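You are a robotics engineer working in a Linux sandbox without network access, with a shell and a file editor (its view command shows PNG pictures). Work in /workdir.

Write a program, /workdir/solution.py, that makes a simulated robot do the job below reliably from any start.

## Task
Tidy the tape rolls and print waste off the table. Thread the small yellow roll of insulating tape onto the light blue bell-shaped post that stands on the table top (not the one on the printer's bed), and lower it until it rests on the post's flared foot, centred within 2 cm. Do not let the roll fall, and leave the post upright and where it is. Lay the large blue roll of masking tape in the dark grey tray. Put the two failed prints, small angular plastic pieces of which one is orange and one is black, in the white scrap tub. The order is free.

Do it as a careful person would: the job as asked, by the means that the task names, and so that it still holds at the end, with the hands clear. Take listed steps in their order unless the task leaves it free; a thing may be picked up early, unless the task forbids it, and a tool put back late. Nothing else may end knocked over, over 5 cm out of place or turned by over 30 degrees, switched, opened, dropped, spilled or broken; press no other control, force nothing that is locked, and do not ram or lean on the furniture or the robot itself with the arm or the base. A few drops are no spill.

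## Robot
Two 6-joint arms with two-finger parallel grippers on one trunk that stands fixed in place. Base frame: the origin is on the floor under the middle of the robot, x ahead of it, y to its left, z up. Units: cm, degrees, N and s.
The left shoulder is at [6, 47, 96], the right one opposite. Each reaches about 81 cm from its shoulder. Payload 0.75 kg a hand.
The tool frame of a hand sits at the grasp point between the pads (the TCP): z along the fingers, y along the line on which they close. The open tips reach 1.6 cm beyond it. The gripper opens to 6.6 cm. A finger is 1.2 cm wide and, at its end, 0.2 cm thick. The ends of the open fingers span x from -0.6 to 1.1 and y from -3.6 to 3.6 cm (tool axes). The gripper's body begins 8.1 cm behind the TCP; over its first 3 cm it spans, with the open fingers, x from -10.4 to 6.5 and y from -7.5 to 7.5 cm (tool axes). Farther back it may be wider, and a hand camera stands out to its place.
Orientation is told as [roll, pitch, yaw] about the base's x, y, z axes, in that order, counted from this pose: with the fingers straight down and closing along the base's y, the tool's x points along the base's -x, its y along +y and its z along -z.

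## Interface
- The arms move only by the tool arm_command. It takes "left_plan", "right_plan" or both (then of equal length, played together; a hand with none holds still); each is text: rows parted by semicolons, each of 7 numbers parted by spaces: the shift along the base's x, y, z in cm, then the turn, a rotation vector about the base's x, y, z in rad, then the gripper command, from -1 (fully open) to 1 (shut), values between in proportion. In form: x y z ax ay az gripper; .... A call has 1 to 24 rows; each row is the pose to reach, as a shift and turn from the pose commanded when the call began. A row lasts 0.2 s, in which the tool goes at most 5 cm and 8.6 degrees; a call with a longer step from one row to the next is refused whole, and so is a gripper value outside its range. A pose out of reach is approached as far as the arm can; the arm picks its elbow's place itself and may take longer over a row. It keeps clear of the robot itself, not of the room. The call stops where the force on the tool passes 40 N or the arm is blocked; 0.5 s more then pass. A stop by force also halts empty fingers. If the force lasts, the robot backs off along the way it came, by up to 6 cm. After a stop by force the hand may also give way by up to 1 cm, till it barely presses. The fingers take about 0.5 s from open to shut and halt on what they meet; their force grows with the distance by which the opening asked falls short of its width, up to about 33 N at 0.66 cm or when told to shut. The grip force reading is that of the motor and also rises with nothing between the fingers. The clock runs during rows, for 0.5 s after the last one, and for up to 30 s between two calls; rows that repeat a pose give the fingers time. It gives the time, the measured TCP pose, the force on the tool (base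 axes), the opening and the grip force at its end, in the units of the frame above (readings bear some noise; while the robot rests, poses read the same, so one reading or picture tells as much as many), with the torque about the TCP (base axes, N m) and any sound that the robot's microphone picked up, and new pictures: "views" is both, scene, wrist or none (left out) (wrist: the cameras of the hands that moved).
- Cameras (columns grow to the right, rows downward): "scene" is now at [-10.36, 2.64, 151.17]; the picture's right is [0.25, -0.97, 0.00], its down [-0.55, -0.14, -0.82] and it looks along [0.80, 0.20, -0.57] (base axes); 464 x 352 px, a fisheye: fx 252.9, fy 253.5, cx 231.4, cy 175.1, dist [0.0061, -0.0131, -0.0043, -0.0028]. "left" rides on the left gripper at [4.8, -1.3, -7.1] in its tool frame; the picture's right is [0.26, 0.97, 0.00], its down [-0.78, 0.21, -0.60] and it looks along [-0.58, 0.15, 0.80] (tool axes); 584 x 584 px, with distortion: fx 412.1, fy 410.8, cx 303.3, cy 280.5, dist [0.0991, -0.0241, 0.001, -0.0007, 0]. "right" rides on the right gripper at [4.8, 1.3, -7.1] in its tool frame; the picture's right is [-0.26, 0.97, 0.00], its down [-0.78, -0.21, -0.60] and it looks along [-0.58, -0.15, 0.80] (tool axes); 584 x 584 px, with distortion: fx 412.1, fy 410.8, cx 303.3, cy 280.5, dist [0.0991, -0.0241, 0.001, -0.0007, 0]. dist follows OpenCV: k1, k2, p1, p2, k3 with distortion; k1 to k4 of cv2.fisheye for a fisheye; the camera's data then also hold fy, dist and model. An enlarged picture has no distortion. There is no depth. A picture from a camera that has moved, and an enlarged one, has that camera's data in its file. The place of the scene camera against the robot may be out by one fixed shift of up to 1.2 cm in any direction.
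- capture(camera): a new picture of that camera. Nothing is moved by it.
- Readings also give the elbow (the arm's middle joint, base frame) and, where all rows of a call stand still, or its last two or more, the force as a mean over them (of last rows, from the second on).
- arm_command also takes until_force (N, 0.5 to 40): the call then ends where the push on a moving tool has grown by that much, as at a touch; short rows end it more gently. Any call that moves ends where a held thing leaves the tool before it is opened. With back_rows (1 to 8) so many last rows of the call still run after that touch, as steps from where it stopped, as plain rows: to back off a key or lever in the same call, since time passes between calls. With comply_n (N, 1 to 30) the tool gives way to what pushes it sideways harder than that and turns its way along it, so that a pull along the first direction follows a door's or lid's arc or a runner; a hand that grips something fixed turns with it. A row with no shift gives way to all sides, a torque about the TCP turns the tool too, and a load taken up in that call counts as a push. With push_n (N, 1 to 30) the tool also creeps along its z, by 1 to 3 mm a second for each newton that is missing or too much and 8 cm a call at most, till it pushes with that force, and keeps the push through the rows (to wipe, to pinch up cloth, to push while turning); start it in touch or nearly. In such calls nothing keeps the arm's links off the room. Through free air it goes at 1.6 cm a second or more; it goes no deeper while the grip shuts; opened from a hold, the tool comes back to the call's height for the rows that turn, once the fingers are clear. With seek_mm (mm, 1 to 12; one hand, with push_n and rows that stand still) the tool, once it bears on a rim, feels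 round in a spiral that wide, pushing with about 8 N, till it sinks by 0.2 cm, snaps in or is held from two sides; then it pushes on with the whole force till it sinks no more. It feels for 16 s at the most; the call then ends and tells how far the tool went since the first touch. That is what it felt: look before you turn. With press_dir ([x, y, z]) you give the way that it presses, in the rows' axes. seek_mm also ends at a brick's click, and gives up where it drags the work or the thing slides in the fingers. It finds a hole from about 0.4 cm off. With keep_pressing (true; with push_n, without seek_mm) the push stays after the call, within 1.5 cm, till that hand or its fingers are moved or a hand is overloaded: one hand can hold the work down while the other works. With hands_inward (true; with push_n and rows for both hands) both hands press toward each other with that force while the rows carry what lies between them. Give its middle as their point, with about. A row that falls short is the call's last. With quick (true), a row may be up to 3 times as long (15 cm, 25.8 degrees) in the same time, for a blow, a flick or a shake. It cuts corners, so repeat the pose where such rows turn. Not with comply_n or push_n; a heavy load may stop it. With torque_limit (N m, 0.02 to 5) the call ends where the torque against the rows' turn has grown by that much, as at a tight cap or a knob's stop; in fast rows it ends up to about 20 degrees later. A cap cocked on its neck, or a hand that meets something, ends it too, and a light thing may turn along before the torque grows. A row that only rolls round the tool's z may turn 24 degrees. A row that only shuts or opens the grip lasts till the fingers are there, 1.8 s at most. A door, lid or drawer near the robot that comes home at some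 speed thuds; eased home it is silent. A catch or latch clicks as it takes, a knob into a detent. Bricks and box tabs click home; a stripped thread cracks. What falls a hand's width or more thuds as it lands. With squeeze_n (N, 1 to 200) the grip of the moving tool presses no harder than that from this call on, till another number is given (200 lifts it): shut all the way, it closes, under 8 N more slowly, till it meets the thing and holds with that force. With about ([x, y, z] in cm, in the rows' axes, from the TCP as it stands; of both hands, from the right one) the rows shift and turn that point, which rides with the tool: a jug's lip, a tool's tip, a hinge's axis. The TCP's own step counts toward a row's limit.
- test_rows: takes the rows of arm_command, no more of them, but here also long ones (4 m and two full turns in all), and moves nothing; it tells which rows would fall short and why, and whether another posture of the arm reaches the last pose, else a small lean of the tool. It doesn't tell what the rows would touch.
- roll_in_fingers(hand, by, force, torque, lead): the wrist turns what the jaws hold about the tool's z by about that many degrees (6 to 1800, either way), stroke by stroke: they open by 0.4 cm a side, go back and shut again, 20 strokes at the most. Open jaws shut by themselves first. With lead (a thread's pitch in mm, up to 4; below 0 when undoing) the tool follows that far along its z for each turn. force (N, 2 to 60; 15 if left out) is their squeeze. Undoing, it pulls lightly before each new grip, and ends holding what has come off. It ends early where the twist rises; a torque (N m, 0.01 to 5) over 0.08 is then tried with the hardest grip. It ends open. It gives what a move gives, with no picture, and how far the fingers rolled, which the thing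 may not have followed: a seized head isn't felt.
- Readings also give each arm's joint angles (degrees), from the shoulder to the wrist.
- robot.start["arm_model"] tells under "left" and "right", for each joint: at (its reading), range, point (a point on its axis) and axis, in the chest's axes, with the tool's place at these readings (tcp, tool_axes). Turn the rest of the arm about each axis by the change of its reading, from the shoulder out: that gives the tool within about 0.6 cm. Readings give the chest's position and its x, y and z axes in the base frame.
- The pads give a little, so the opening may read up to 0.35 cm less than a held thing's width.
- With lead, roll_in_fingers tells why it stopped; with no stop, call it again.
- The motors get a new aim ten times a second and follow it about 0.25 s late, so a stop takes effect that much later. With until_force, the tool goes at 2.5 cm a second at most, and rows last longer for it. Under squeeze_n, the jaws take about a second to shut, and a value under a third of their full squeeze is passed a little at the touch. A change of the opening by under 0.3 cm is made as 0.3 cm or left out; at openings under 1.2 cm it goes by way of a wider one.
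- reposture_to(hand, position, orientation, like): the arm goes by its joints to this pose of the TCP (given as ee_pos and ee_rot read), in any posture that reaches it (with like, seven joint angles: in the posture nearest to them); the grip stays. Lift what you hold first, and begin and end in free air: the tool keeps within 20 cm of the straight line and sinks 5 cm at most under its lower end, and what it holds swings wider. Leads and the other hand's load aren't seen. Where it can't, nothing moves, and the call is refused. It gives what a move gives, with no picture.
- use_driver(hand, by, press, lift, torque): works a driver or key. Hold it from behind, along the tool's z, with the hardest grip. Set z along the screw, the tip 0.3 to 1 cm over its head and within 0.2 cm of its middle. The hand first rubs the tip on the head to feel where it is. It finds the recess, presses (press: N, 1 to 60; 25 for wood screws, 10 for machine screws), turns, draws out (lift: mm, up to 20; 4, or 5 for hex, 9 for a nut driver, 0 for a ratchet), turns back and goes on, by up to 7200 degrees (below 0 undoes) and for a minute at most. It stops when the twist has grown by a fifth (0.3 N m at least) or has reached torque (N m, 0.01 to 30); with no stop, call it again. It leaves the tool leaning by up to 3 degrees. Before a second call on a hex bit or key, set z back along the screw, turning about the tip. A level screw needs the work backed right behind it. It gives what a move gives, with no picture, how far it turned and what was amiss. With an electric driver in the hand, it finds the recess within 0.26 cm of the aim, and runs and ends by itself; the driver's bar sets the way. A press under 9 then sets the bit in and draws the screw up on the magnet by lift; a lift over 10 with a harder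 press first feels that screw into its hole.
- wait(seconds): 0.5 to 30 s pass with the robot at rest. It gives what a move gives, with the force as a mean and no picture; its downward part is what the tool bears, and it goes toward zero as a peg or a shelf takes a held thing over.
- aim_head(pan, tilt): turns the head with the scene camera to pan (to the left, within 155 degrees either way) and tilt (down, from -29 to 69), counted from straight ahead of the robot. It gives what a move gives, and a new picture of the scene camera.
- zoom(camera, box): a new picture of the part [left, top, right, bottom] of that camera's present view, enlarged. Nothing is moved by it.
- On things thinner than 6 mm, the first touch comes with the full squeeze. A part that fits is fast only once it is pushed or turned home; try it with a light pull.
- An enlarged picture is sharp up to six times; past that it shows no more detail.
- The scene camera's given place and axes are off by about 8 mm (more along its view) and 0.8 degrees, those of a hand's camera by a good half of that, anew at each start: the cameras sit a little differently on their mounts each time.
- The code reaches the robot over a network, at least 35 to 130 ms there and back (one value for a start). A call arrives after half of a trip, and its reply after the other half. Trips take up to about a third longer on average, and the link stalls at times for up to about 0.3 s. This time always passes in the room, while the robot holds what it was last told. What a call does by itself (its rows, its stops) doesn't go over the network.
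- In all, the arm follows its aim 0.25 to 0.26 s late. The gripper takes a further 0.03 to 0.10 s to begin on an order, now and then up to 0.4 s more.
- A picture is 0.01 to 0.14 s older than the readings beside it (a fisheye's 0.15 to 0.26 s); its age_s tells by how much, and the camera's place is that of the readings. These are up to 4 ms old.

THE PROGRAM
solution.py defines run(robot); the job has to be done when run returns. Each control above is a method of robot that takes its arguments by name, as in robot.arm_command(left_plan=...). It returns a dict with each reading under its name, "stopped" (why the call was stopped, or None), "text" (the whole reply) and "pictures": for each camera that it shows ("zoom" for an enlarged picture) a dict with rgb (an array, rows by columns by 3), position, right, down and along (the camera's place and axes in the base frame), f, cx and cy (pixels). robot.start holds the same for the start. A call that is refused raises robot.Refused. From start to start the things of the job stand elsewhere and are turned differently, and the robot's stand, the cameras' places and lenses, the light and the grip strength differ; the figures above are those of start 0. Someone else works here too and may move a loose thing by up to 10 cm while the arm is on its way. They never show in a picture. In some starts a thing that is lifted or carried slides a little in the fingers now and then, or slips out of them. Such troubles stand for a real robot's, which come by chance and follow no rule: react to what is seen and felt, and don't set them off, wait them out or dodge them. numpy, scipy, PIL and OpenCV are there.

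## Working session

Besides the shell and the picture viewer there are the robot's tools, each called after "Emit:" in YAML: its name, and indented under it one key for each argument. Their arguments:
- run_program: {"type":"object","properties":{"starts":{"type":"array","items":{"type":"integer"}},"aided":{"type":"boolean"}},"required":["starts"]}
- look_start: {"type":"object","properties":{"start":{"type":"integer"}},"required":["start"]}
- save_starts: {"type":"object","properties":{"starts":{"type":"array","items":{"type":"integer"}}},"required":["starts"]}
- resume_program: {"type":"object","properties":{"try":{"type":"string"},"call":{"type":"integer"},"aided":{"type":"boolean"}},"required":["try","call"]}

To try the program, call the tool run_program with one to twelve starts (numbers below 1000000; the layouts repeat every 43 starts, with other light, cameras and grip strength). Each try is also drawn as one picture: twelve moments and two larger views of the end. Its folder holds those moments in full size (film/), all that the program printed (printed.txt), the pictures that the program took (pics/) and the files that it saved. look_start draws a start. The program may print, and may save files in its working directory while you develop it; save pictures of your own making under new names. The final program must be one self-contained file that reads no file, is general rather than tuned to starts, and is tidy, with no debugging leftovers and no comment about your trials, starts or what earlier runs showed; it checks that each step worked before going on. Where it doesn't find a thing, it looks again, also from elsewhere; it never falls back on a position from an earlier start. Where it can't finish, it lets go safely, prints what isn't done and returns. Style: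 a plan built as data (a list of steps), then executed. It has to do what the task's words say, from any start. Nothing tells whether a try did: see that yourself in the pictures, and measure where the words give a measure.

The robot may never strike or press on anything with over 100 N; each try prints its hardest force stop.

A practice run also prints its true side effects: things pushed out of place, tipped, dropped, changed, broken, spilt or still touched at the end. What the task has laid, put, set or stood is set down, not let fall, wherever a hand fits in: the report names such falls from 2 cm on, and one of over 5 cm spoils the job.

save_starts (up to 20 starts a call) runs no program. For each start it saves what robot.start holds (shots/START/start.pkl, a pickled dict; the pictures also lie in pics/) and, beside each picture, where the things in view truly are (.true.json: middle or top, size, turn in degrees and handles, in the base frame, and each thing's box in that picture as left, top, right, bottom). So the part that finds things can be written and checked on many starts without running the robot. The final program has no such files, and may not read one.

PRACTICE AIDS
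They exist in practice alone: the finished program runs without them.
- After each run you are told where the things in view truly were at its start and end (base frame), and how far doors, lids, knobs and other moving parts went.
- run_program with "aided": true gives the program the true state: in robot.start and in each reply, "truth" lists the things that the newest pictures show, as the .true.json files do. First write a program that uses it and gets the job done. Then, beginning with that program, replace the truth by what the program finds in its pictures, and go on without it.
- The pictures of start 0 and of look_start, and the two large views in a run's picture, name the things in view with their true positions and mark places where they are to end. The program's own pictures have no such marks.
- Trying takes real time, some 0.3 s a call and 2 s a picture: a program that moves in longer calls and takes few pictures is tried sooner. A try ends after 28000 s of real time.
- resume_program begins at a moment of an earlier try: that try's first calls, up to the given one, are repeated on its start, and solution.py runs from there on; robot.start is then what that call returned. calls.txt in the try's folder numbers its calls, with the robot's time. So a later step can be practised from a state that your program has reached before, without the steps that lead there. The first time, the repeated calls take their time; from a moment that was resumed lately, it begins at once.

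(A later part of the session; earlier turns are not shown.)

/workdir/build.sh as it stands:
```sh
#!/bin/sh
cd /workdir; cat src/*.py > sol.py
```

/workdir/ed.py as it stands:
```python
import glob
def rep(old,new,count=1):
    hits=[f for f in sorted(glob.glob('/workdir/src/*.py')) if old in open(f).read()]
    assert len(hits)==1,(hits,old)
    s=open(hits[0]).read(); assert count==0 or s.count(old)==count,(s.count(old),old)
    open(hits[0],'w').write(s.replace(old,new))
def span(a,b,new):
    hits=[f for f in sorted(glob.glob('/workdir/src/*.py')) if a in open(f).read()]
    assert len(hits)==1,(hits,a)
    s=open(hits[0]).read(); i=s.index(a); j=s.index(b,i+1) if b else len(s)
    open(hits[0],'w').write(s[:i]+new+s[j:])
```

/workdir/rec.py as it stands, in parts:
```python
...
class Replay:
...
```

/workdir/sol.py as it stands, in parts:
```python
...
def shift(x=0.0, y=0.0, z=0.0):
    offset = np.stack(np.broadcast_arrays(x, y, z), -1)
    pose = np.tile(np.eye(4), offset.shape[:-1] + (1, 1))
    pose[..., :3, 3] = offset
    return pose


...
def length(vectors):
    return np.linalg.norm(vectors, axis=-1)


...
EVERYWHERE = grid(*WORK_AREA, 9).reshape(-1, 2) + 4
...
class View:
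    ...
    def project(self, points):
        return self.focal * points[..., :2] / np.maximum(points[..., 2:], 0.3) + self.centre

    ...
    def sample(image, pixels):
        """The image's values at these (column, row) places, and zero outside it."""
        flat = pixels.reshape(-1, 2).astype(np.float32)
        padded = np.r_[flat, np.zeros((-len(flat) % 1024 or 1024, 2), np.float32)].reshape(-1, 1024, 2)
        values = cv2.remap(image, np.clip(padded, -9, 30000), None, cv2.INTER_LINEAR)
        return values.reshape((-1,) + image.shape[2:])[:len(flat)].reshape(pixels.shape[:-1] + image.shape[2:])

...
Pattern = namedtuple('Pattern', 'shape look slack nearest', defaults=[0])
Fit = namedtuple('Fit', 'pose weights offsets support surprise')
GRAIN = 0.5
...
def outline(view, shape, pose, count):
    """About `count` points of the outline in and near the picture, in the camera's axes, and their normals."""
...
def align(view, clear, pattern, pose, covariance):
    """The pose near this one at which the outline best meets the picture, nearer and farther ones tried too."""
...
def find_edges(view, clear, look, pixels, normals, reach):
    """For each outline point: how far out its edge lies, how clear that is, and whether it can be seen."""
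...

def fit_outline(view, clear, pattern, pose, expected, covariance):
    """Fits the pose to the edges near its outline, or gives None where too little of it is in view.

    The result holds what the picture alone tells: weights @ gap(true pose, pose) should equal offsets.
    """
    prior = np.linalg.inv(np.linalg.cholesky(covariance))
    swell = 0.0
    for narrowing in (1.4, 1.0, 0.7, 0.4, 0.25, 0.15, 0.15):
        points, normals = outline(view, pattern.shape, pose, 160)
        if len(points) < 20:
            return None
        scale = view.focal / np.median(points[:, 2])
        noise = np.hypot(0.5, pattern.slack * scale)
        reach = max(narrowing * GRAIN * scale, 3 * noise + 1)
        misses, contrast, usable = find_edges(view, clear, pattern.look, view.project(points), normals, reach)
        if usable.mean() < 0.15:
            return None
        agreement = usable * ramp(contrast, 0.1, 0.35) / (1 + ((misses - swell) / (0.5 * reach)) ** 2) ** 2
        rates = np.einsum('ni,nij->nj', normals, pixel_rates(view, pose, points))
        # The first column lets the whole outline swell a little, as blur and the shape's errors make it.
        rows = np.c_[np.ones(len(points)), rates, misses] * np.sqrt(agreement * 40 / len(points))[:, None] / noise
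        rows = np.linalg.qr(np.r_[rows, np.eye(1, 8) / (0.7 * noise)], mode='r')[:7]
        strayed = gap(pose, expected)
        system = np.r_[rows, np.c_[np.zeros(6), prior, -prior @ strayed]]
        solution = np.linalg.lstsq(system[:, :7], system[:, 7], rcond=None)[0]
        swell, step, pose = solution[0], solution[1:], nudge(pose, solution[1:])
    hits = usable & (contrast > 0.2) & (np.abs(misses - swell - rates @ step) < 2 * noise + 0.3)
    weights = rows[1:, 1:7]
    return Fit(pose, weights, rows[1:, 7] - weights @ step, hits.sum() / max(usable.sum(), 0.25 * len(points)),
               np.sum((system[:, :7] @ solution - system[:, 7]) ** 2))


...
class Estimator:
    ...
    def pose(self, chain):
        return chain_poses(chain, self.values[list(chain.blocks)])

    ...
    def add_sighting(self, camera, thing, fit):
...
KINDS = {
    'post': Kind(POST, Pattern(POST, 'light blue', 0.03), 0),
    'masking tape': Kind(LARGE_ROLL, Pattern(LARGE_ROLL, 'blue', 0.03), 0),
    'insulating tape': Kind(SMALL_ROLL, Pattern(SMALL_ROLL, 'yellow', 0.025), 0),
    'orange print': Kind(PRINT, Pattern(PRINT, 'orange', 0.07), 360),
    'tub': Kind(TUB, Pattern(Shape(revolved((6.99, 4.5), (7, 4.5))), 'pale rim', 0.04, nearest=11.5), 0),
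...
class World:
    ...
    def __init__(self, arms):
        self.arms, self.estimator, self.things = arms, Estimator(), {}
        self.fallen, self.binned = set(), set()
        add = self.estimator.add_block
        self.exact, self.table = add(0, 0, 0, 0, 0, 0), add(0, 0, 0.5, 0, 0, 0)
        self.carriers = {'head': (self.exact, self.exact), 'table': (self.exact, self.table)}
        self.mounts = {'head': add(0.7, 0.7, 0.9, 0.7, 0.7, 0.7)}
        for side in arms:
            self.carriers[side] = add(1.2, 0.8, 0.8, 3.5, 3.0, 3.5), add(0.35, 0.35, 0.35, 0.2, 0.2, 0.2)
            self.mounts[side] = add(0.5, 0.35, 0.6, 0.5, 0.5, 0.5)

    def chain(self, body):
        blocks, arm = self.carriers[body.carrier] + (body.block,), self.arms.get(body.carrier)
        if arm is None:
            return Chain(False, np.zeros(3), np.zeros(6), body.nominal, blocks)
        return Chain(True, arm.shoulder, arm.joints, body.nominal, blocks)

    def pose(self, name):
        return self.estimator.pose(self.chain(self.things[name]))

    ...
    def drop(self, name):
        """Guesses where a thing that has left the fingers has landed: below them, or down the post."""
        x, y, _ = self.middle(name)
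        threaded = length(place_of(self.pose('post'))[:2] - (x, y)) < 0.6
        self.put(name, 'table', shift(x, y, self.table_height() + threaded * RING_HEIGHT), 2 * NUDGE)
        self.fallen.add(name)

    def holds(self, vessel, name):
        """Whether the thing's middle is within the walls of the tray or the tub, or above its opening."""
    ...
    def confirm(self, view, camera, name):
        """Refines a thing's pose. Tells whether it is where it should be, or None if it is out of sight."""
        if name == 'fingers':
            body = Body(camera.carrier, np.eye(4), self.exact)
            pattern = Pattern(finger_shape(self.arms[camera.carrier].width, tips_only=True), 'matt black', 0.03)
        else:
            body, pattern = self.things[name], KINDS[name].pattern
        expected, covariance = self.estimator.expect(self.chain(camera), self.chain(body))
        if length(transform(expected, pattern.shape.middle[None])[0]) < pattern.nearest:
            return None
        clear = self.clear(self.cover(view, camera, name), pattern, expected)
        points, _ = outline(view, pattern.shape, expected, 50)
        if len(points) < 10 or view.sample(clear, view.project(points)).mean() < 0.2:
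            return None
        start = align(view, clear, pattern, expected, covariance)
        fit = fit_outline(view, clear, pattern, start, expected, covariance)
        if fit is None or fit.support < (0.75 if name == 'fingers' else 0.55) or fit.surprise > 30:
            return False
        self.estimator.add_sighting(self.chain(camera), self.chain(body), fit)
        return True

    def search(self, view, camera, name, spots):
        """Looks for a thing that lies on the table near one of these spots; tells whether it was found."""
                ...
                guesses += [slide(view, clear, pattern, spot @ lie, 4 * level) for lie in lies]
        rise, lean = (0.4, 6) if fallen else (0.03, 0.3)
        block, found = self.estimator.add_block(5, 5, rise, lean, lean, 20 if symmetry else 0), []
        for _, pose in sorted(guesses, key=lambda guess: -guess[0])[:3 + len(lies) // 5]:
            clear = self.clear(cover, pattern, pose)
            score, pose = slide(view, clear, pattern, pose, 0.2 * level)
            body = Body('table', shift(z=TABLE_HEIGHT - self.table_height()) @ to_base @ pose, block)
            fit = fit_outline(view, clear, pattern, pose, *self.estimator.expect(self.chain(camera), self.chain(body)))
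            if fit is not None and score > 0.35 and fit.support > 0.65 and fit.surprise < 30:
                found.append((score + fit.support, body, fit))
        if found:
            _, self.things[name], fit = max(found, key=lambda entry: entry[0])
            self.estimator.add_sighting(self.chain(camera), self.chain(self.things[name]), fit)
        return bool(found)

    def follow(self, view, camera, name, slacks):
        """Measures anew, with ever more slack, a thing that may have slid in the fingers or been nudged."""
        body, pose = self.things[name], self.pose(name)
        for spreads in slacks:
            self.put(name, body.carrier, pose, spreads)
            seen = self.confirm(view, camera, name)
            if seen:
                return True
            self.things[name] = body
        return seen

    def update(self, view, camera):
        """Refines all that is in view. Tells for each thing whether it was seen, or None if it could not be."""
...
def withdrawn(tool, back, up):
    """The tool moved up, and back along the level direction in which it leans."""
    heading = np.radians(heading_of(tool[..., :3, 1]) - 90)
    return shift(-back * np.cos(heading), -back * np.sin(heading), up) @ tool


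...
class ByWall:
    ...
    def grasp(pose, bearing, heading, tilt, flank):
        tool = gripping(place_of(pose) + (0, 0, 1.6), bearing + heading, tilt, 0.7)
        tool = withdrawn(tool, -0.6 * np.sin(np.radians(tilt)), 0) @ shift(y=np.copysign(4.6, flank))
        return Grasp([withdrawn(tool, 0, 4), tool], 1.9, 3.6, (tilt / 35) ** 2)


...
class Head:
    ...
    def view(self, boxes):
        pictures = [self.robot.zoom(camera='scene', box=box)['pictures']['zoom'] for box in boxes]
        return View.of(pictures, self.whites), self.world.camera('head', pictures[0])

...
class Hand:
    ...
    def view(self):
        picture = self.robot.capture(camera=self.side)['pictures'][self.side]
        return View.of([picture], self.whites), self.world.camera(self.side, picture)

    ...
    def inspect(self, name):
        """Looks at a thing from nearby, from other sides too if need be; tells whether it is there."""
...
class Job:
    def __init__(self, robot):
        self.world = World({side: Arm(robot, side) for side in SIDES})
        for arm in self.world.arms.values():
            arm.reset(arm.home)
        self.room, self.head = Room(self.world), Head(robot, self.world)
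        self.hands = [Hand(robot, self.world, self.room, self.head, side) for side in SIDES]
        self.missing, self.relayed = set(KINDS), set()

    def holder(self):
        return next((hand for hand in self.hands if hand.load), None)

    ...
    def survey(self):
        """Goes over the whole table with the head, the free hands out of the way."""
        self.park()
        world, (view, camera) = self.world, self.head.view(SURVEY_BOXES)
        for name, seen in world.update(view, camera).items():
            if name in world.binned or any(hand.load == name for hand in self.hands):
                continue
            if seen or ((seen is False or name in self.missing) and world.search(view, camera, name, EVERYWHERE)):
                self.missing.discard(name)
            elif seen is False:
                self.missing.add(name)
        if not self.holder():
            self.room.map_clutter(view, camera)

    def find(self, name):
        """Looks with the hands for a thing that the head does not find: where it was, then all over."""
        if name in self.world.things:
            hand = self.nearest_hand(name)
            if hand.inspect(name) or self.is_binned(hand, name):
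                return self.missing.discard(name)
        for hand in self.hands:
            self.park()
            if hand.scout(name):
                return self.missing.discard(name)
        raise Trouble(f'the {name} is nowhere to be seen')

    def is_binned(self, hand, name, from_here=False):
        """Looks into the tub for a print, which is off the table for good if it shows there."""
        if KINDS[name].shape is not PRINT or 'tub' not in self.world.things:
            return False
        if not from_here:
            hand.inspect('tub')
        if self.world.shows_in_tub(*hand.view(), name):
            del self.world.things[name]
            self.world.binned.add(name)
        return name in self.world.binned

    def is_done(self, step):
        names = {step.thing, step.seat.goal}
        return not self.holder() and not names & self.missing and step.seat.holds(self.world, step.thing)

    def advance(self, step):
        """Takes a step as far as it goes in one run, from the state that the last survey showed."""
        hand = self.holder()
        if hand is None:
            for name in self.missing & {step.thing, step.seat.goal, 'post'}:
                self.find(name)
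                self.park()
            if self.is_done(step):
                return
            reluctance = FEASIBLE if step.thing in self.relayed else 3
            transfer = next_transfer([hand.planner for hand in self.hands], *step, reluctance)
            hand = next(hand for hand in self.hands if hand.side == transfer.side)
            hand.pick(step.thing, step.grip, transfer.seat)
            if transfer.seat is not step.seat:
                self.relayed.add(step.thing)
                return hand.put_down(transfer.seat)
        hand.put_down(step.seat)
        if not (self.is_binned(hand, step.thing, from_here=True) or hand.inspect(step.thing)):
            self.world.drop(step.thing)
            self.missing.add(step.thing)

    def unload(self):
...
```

View /workdir/v/a.png

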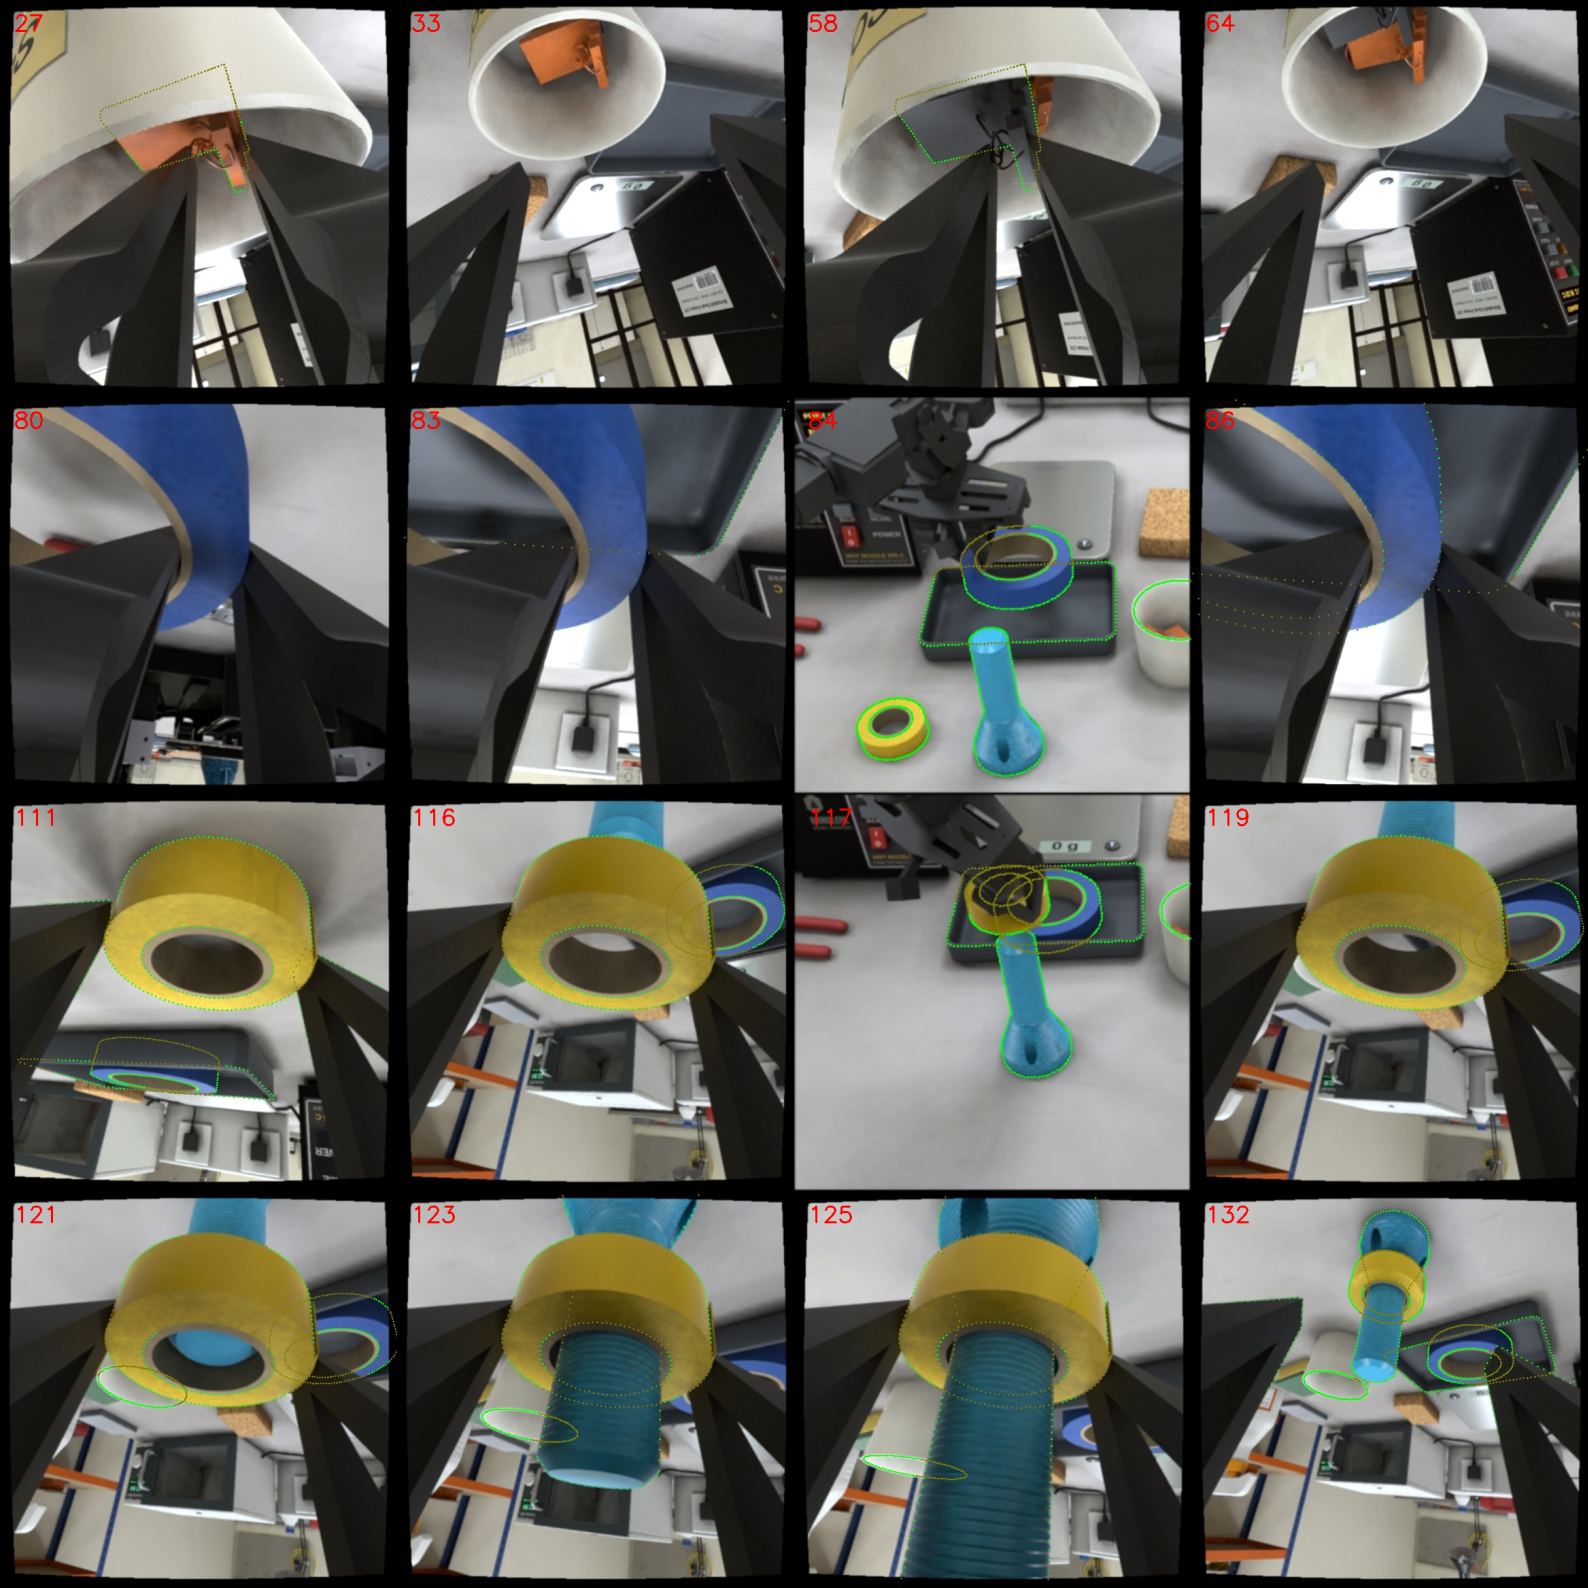

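```bash
cd /workdir; cat > /tmp/e5.py <<'E'
from ed import rep, span
rep('''def fit_outline(view''','''def is_in_sight(pixels, usable):
    """Whether a fifth of an outline shows, or else a good stretch of it."""
    return usable.sum() >= 8 and (usable.mean() > 0.2 or usable.sum() * np.median(length(pixels[1:] - pixels[:-1])) > 90)


def fit_outline(view''')
rep('''        misses, contrast, usable = find_edges(view, clear, pattern.look, view.project(points), normals, reach)
        if usable.mean() < 0.15:
''','''        misses, contrast, usable = find_edges(view, clear, pattern.look, view.project(points), normals, reach)
        if not is_in_sight(view.project(points), usable):
''')
rep('''    return Fit(pose, weights, rows[1:, 7] - weights @ step, hits.sum() / max(usable.sum(), 0.25 * len(points)),
               np.sum((system[:, :7] @ solution - system[:, 7]) ** 2))''','''    surprise = np.sum((system[:, :7] @ solution - system[:, 7]) ** 2)
    return Fit(pose, weights, rows[1:, 7] - weights @ step, hits.sum() / usable.sum(), usable.mean(), surprise)''')
rep("'pose weights offsets support surprise'","'pose weights offsets support exposure surprise'")
span('''        points, _ = outline(view, pattern.shape, expected, 50)''','''        self.estimator.add_sighting(self.chain(camera), self.chain(body), fit)''','''        pixels = view.project(outline(view, pattern.shape, expected, 160)[0])
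        usable = view.sample(clear, pixels) > 0
        if not is_in_sight(pixels, usable):
            return None
        start = align(view, clear, pattern, expected, covariance)
        fit = fit_outline(view, clear, pattern, start, expected, covariance)
        if fit is None or fit.surprise > 30 or fit.support < (0.75 if name == 'fingers' or fit.exposure < 0.3 else 0.55):
            return False if usable.mean() > 0.4 else None
''')
rep('''        """Refines a thing's pose. Tells whether it is where it should be, or None if it is out of sight."""''',
'''        """Refines a thing's pose. Tells whether it is where it should be, or None if too little of it shows."""''')
rep("if fit is not None and score > 0.35 and fit.support > 0.65 and fit.surprise < 30:","if fit is not None and score > 0.35 and fit.support > 0.65 and fit.exposure > 0.25 and fit.surprise < 30:")
rep('''        tool = withdrawn(tool, -0.6 * np.sin(np.radians(tilt)), 0) @ shift(y=np.copysign(4.6, flank))
''','''        tool = tool @ shift(y=np.copysign(4.6, flank))
''')
rep("self.fallen, self.binned = set(), set()","self.missing, self.fallen, self.binned = set(KINDS), set(), set()")
rep('''            if seen:
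                return True
        return False

    def scout''','''            if seen:
                return True
        self.world.missing.add(name)
        return False

    def scout''')
rep('''        self.estimator.add_sighting(self.chain(camera), self.chain(body), fit)
        return True
''','''        self.estimator.add_sighting(self.chain(camera), self.chain(body), fit)
        self.missing -= {name} if fit.exposure > 0.4 else set()
        return True
''')
rep('''            self.estimator.add_sighting(self.chain(camera), self.chain(self.things[name]), fit)
''','''            self.estimator.add_sighting(self.chain(camera), self.chain(self.things[name]), fit)
            self.missing.discard(name)
''')
rep('''        self.fallen.add(name)
''','''        self.fallen.add(name)
        self.missing.add(name)
''')
rep("self.missing, self.relayed = set(KINDS), set()","self.relayed = set()")
span('''        for name, seen in world.update(view, camera).items():
            if name in world.binned''','''        if not self.holder():
            self.room.map''','''        for name, seen in world.update(view, camera).items():
            if seen is False and world.things[name].carrier == 'table':
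                world.missing.add(name)
            if name in world.missing:
                world.search(view, camera, name, EVERYWHERE)
''')
rep('''            if hand.inspect(name) or self.is_binned(hand, name):
                return self.missing.discard(name)
''','''            if hand.inspect(name) or self.is_binned(hand, name):
                return self.world.missing.discard(name)
''')
rep('''            if hand.scout(name):
                return self.missing.discard(name)
''','''            if hand.scout(name):
                return
''')
rep('''            self.world.binned.add(name)
''','''            self.world.missing.discard(name)
            self.world.binned.add(name)
''')
rep("not names & self.missing","not names & self.world.missing")
rep("for name in self.missing & {","for name in self.world.missing & {")
rep('''            self.world.drop(step.thing)
            self.missing.add(step.thing)
''','''            self.world.drop(step.thing)
''')
E
python /tmp/e5.py; ./build.sh; cat > replay.py <<'E'
"""replay a recorded run with the current code (diverges if the calls differ)"""
import sys,os,spy,rec
d=sys.argv[1]; os.makedirs('/tmp/rp',exist_ok=True)
try: spy.go(rec.Replay(d),'/tmp/rp')
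except rec.End as e: print('END',e)
E
time python replay.py runs/015_start44; grep -E "look|TROUBLE" /tmp/rp/log.txt | cut -c1-170 | sed -n '8,60p'
```

```text
END call 90: arm_command
 21   look h oran+1.00/0 post+0.99/3 tub+1.00/3 tray+0.75/1 blac+0.98/2 inhand [1.23 -1.19 2.86] up [-0.32 0.04 -0.95] relerr [0.08 -0.04 -0.02]
 23   look r oran+0.93/0 tub+0.74/2 tray NO0.69/1 inhand [1.23 -1.20 2.86] up [-0.32 0.04 -0.95] relerr [0.11 -0.02 -0.04]
 25   look r oran+0.93/0 inhand [1.25 -1.19 2.87] up [-0.31 0.04 -0.95] relerr [0.08 0.04 -0.08]
 27   look r oran+0.79/0 inhand [1.22 -1.19 2.88] up [-0.31 0.04 -0.95] relerr [0.13 0.02 -0.10]
 37   look h post+1.00/2 mask+1.00/2 insu+0.92/21 tub+1.00/0 tray+0.87/0 blac+0.99/3
 39   look r fing+0.98/1 tub+1.00/1 tray+0.96/1
 41   look r fing+0.98/1 tub+1.00/1 tray+0.82/1 blac+0.99/3
 43   look r fing+1.00/1 tub+1.00/7 blac+0.94/2
 46   look r blac+0.89/1
 49   look r blac+0.92/1 inhand [1.39 -1.20 3.02] up [-0.36 0.01 -0.93] relerr [0.05 -0.04 -0.03]
 51   look r blac+0.84/0 tub+1.00/1 tray NO0.66/2 inhand [1.37 -1.14 3.06] up [-0.35 0.02 -0.94] relerr [0.13 -0.00 -0.08]
 52   look h blac+1.00/1 post+1.00/2 tub+1.00/3 tray+0.72/1 inhand [1.40 -1.14 2.99] up [-0.35 0.01 -0.94] relerr [0.10 -0.06 -0.02]
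 54   look r blac+0.91/0 tub+0.81/2 tray NO0.60/0 inhand [1.39 -1.17 3.02] up [-0.35 0.01 -0.94] relerr [0.13 0.01 -0.08]
 56   look r blac+0.84/0 inhand [1.35 -1.14 2.99] up [-0.35 0.01 -0.94] relerr [0.06 0.06 -0.02]
 58   look r blac+0.86/0 inhand [1.35 -1.17 2.96] up [-0.35 0.01 -0.94] relerr [0.18 0.05 0.05]
 68   look h post+1.00/2 mask+1.00/2 insu+0.92/20 tub+1.00/10 tray+0.90/1
 70   look l fing+0.93/3 tray+0.98/5
 72   look l fing+1.00/2 mask+1.00/3
 74   look l fing+0.98/2 mask+1.00/1
 77   look l mask+1.00/0
 80   look l mask+1.00/2 inhand [0.76 -4.69 2.16] up [-0.33 0.02 -0.94] relerr [-0.20 0.07 0.06]
 83   look l mask+1.00/0 tray+1.00/2 inhand [0.70 -4.68 2.15] up [-0.34 0.01 -0.94] relerr [0.09 0.10 0.04]
 84   look h mask+1.00/4 post+1.00/2 insu+0.83/21 tub+1.00/9 tray+0.77/1 inhand [0.71 -4.71 2.19] up [-0.35 0.01 -0.94] relerr [0.09 0.02 -0.04]
 86   look l mask+1.00/0 tray+1.00/0 inhand [0.71 -4.65 2.19] up [-0.34 0.01 -0.94] relerr [0.01 0.04 0.02]
 88   look l mask+1.00/0 tray+1.00/0 inhand [0.69 -4.66 2.20] up [-0.34 0.01 -0.94] relerr [0.06 0.06 0.06]
real	0m28.821s
user	0m32.868s
sys	0m0.188s
```

Emit:
run_program:
  starts: [218,230,231,249]
  aided: true

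```text
start 218: the program ran to its end; ended at 997 s after 463 calls; force stops 0; side effects: scrap tub was pushed out of place; picture: runs/016_start218/film.png
truly, at the start (base frame, cm): insulating tape middle [41.6, 1.7, 90.9], turned 142.0 degrees; light blue printed post middle [47.0, -19.9, 96.9], turned -90.0 degrees; masking tape middle [41.2, 21.3, 91.2], turned 79.0 degrees; finished parts tray middle [58.5, -14.5, 91.4], turned -88.0 degrees; failed print middle [39.1, -30.7, 91.3], turned -91.0 degrees; scrap tub middle [58.0, -32.0, 93.5], turned -90.0 degrees; failed print middle [44.6, -41.2, 91.3], turned -124.0 degrees; hex key middle [55.0, 39.0, 90.2], turned -78.0 degrees; printed test cube middle [58.5, 56.0, 91.0], turned 21.0 degrees; printed gear middle [55.0, 65.0, 90.8], turned -90.0 degrees; sponge middle [56.0, -44.0, 91.6]; printed gear middle [59.8, 69.5, 90.8], turned -53.0 degrees
truly, at the end (base frame, cm): insulating tape middle [47.0, -19.9, 95.8], turned 123.0 degrees; light blue printed post middle [47.0, -19.9, 96.9], turned -90.0 degrees; masking tape middle [57.6, -14.8, 91.6], turned 16.0 degrees; finished parts tray middle [58.2, -14.6, 91.4], turned -88.0 degrees; scrap tub middle [63.2, -31.9, 93.5], turned -46.0 degrees; failed print middle [64.3, -33.3, 92.3], turned -74.0 degrees; bed cleaner spray trigger middle [55.5, -61.7, 108.0], turned to -0.0 degrees (shut 0.0, open 20.0); bed cleaner spray middle [57.0, -59.0, 101.2], turned 60.0 degrees; sponge middle [56.0, -44.0, 91.6]; hex key middle [55.0, 39.0, 90.2], turned -78.0 degrees; printed test cube middle [58.5, 56.0, 91.0], turned 21.0 degrees; printed gear middle [55.0, 65.0, 90.8], turned -90.0 degrees
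truly, parts that move: bed cleaner spray trigger turns from 0 (shut) to 20 (open) degrees: -0 at the start, -0 to -0 on the way, -0 at the end; bench scale tare button slides from 0 (shut) to 2 (open) mm: -0 at the start, -0 to -0 on the way, -0 at the end; filament dryer door turns from 0 (shut) to 110 (open) degrees: 0 at the start, 0 to 0 on the way, 0 at the end; feed key slides from 0 (shut) to 3 (open) mm: -0 at the start, -0 to -0 on the way, -0 at the end; home key slides from 0 (shut) to 3 (open) mm: -0 at the start, -0 to -0 on the way, -0 at the end; printer power switch turns from -14 (shut) to 14 (open) degrees: 14 at the start, 14 to 14 on the way, 14 at the end; dryer dial turns from 0 (shut) to 240 (open) degrees: 0 at the start, 0 to 0 on the way, 0 at the end; head cable chain slides from 0 (shut) to 55 (open) mm: 0 at the start, 0 to 0 on the way, 0 at the end
the way to the orange print has changed
the way to the orange print has changed
the right hand does not get to the orange print
the way to the tub has changed
the right hand does not get to the tray
the way to the tray has changed
the right hand has no room for the masking tape
the orange print is not where it was
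the right hand has no room for the orange print
the right hand has no room for the orange print
the right hand has no room for the orange print
the right hand has no room for the orange print
the right hand has no room for the orange print
not done: the orange print to the tub

start 230: the program ran to its end; ended at 1194 s after 350 calls; force stops 0; side effects: scrap tub was pushed out of place; picture: runs/016_start230/film.png
truly, at the start (base frame, cm): insulating tape middle [40.2, 26.8, 90.9], turned -101.0 degrees; light blue printed post middle [45.1, 9.0, 96.9], turned -90.0 degrees; masking tape middle [31.2, 47.3, 91.2], turned 86.0 degrees; finished parts tray middle [54.5, 27.1, 91.4], turned 71.0 degrees; failed print middle [47.5, -0.3, 91.3], turned -118.0 degrees; scrap tub middle [62.3, 4.2, 93.5], turned -89.0 degrees; failed print middle [42.1, -7.5, 91.3], turned -161.0 degrees; bed cleaner spray trigger middle [55.5, -26.7, 108.0], turned to -0.0 degrees (shut 0.0, open 20.0); stop key middle [65.4, 35.7, 106.1], slid to -0.0 (shut 0.0, open 0.3); print key middle [65.4, 39.3, 106.1], slid to -0.0 (shut 0.0, open 0.3); feed key middle [65.4, 35.7, 103.0], slid to -0.0 (shut 0.0, open 0.3); heat key middle [65.4, 39.3, 103.0], slid to -0.0 (shut 0.0, open 0.3); home key middle [65.4, 35.7, 99.9], slid to -0.0 (shut 0.0, open 0.3); bed cleaner spray middle [57.0, -24.0, 101.2], turned 60.0 degrees; bed key middle [65.4, 39.3, 99.9], slid to -0.0 (shut 0.0, open 0.3); printer power switch middle [65.2, 39.3, 96.7], turned to 14.0 degrees (shut -14.0, open 14.0)
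truly, at the end (base frame, cm): insulating tape middle [45.1, 8.9, 95.8], turned -115.0 degrees; light blue printed post middle [45.1, 8.9, 96.9], turned -90.0 degrees; masking tape middle [54.6, 27.2, 91.6], turned 69.0 degrees; finished parts tray middle [54.5, 27.1, 91.4], turned 71.0 degrees; failed print middle [61.0, 3.7, 91.3], turned -98.0 degrees; scrap tub middle [65.4, 8.5, 93.5], turned -93.0 degrees; bed cleaner spray trigger middle [55.5, -26.7, 108.0], turned to -0.0 degrees (shut 0.0, open 20.0); pliers middle [57.3, 51.0, 90.8], turned 82.0 degrees; bed cleaner spray middle [57.0, -24.0, 101.2], turned 60.0 degrees
truly, parts that move: bed cleaner spray trigger turns from 0 (shut) to 20 (open) degrees: -0 at the start, -0 to -0 on the way, -0 at the end; stop key slides from 0 (shut) to 3 (open) mm: -0 at the start, -0 to -0 on the way, -0 at the end; print key slides from 0 (shut) to 3 (open) mm: -0 at the start, -0 to -0 on the way, -0 at the end; feed key slides from 0 (shut) to 3 (open) mm: -0 at the start, -0 to -0 on the way, -0 at the end; heat key slides from 0 (shut) to 3 (open) mm: -0 at the start, -0 to -0 on the way, -0 at the end; home key slides from 0 (shut) to 3 (open) mm: -0 at the start, -0 to -0 on the way, -0 at the end; bed key slides from 0 (shut) to 3 (open) mm: -0 at the start, -0 to -0 on the way, -0 at the end; printer power switch turns from -14 (shut) to 14 (open) degrees: 14 at the start, 14 to 14 on the way, 14 at the end
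the left hand has no room for the orange print
the left hand has no room for the orange print
the left hand has no room for the orange print
the left hand has no room for the orange print
the left hand has no room for the orange print
the right hand has no room for the black print
the right hand has no room for the black print
the right hand has no room for the black print
the right hand has no room for the black print
the right hand has no room for the black print
the left hand has no room for the orange print
the left hand has no room for the orange print
the left hand has no room for the orange print
the left hand has no room for the orange print
the left hand has no room for the orange print
the left hand has no room for the orange print
the right hand has no room for the black print
the right hand has no room for the black print
the right hand has no room for the black print
the right hand has no room for the black print
the right hand has no room for the black print
the black print is not where it was
not done: the orange print to the tub
not done: the black print to the tub

start 231: the program ran to its end; ended at 1072 s after 336 calls; force stops 0; side effects: none; picture: runs/016_start231/film.png
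truly, at the start (base frame, cm): insulating tape middle [44.4, 27.1, 90.9], turned -82.0 degrees; light blue printed post middle [36.6, -4.3, 96.9], turned -90.0 degrees; masking tape middle [44.1, 42.5, 91.2], turned 138.0 degrees; finished parts tray middle [54.3, 8.1, 91.4], turned 176.0 degrees; failed print middle [46.7, -3.9, 91.3], turned 127.0 degrees; scrap tub middle [58.0, -7.0, 93.5], turned -90.0 degrees; failed print middle [37.4, -12.9, 91.3], turned -89.0 degrees; sponge middle [56.0, -19.0, 91.6]; filament curl middle [59.6, -6.0, 91.1], turned -40.0 degrees; stop key middle [65.4, 25.7, 106.1], slid to -0.0 (shut 0.0, open 0.3); bed cleaner spray middle [57.0, -34.0, 101.2], turned 60.0 degrees; feed key middle [65.4, 25.7, 103.0], slid to -0.0 (shut 0.0, open 0.3); print key middle [65.4, 29.3, 106.1], slid to -0.0 (shut 0.0, open 0.3); home key middle [65.4, 25.7, 99.9], slid to -0.0 (shut 0.0, open 0.3); heat key middle [65.4, 29.3, 103.0], slid to -0.0 (shut 0.0, open 0.3)
truly, at the end (base frame, cm): insulating tape middle [36.7, -4.4, 95.8], turned -114.0 degrees; light blue printed post middle [36.7, -4.3, 96.9], turned -90.0 degrees; masking tape middle [53.8, 8.1, 91.6], turned 90.0 degrees; finished parts tray middle [54.3, 8.1, 91.4], turned 176.0 degrees; scrap tub middle [58.0, -7.0, 93.5], turned -90.0 degrees; bed cleaner spray trigger middle [55.5, -36.7, 108.0], turned to -0.0 degrees (shut 0.0, open 20.0); bed cleaner spray middle [57.0, -34.0, 101.2], turned 60.0 degrees; hex key middle [55.0, 64.0, 90.2], turned -78.0 degrees; pliers middle [57.3, 41.0, 90.8], turned 82.0 degrees
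truly, parts that move: stop key slides from 0 (shut) to 3 (open) mm: -0 at the start, -0 to -0 on the way, -0 at the end; feed key slides from 0 (shut) to 3 (open) mm: -0 at the start, -0 to -0 on the way, -0 at the end; print key slides from 0 (shut) to 3 (open) mm: -0 at the start, -0 to -0 on the way, -0 at the end; home key slides from 0 (shut) to 3 (open) mm: -0 at the start, -0 to -0 on the way, -0 at the end; heat key slides from 0 (shut) to 3 (open) mm: -0 at the start, -0 to -0 on the way, -0 at the end; bed cleaner spray trigger turns from 0 (shut) to 20 (open) degrees: -0 at the start, -0 to -0 on the way, -0 at the end; bed key slides from 0 (shut) to 3 (open) mm: -0 at the start, -0 to -0 on the way, -0 at the end; printer power switch turns from -14 (shut) to 14 (open) degrees: 14 at the start, 14 to 14 on the way, 14 at the end
the right hand has no room for the orange print
the right hand has no room for the orange print
the right hand has no room for the orange print
the right hand has no room for the orange print
the right hand has no room for the orange print
the right hand has no room for the orange print
the black print is not where it was
the left hand has no room for the black print
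the black print is not where it was
the left hand has no room for the black print
the left hand has no room for the black print
the right hand has no room for the orange print
the right hand has no room for the orange print
the right hand has no room for the orange print
the right hand has no room for the orange print
the right hand has no room for the orange print
the right hand has no room for the orange print
the black print is not where it was
the black print is not where it was
the left hand has no room for the black print
the left hand has no room for the black print
the left hand has no room for the black print
the left hand has no room for the black print
not done: the orange print to the tub
not done: the black print to the tub

start 249: the program ran to its end; ended at 750 s after 417 calls; force stops 23, the hardest at 40 N; side effects: none; picture: runs/016_start249/film.png
truly, at the start (base frame, cm): insulating tape middle [39.7, 4.5, 90.9], turned -1.0 degrees; light blue printed post middle [51.5, 1.2, 96.9], turned -90.0 degrees; masking tape middle [41.5, 18.1, 91.2], turned -52.0 degrees; finished parts tray middle [62.7, 2.5, 91.4], turned -91.0 degrees; failed print middle [43.7, -9.3, 91.3], turned 179.0 degrees; scrap tub middle [58.9, -15.2, 93.5], turned 65.0 degrees; failed print middle [41.3, -20.6, 91.3], turned 82.0 degrees; sponge middle [61.0, -29.0, 91.6]; bed cleaner spray trigger middle [60.5, -46.7, 108.0], turned to -0.0 degrees (shut 0.0, open 20.0); bed cleaner spray middle [62.0, -44.0, 101.2], turned 60.0 degrees; stop key middle [70.4, 15.7, 106.1], slid to -0.0 (shut 0.0, open 0.3); print key middle [70.4, 19.3, 106.1], slid to -0.0 (shut 0.0, open 0.3); feed key middle [70.4, 15.7, 103.0], slid to -0.0 (shut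 0.0, open 0.3)
truly, at the end (base frame, cm): insulating tape middle [51.5, 1.2, 95.8], turned 4.0 degrees; light blue printed post middle [51.5, 1.2, 96.9], turned -90.0 degrees; masking tape middle [48.5, 27.4, 91.2], turned -71.0 degrees; finished parts tray middle [62.7, 2.5, 91.4], turned -91.0 degrees; scrap tub middle [58.9, -15.2, 93.5], turned 65.0 degrees; bed cleaner spray trigger middle [60.5, -46.7, 108.0], turned to -0.0 degrees (shut 0.0, open 20.0); bed cleaner spray middle [62.0, -44.0, 101.2], turned 60.0 degrees; hex key middle [60.0, 54.0, 90.2], turned -78.0 degrees
truly, parts that move: bed cleaner spray trigger turns from 0 (shut) to 20 (open) degrees: -0 at the start, -0 to -0 on the way, -0 at the end; stop key slides from 0 (shut) to 3 (open) mm: -0 at the start, -0 to -0 on the way, -0 at the end; print key slides from 0 (shut) to 3 (open) mm: -0 at the start, -0 to -0 on the way, -0 at the end; feed key slides from 0 (shut) to 3 (open) mm: -0 at the start, -0 to -0 on the way, -0 at the end; bench scale tare button slides from 0 (shut) to 2 (open) mm: -0 at the start, -0 to -0 on the way, -0 at the end; home key slides from 0 (shut) to 3 (open) mm: -0 at the start, -0 to -0 on the way, -0 at the end; printer power switch turns from -14 (shut) to 14 (open) degrees: 14 at the start, 14 to 14 on the way, 14 at the end; bed key slides from 0 (shut) to 3 (open) mm: -0 at the start, -0 to -0 on the way, -0 at the end
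the commanded pose is now the measured one
the left arm was stopped: stopped in row 4 (left hand): the force on the tool passed its limit at 40 N (the readings are from after the stop); the commanded pose is now the measured one
the left arm was stopped: stopped in row 4 (left hand): the force on the tool passed its limit at 40 N (the readings are from after the stop); the commanded pose is now the measured one
the left arm was stopped: stopped in row 4 (left hand): the force on the tool passed its limit at 40 N (the readings are from after the stop); the commanded pose is now the measured one
the left arm was stopped: stopped in row 4 (left hand): the force on the tool passed its limit at 40 N (the readings are from after the stop); the commanded pose is now the measured one
the left arm was stopped: stopped in row 5 (left hand): the force on the tool passed its limit at 40 N (the readings are from after the stop); the commanded pose is now the measured one
the left arm was stopped: stopped in row 4 (left hand): the force on the tool passed its limit at 40 N (the readings are from after the stop); the commanded pose is now the measured one
the left arm was stopped: stopped in row 3 (left hand): the force on the tool passed its limit at 40 N (the readings are from after the stop); the commanded pose is now the measured one
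the left arm was stopped: stopped in row 3 (left hand): the force on the tool passed its limit at 40 N (the readings are from after the stop); the commanded pose is now the measured one
the left arm was stopped: stopped in row 4 (left hand): the force on the tool passed its limit at 40 N (the readings are from after the stop); the commanded pose is now the measured one
the left arm was stopped: stopped in row 4 (left hand): the force on the tool passed its limit at 40 N (the readings are from after the stop); the commanded pose is now the measured one
the left arm was stopped: stopped in row 4 (left hand): the force on the tool passed its limit at 40 N (the readings are from after the stop); the commanded pose is now the measured one
the left arm was stopped: stopped in row 5 (left hand): the force on the tool passed its limit at 40 N (the readings are from after the stop); the commanded pose is now the measured one
the left arm was stopped: stopped in row 3 (left hand): the force on the tool passed its limit at 40 N (the readings are from after the stop); the commanded pose is now the measured one
not done: the masking tape to the tray
```

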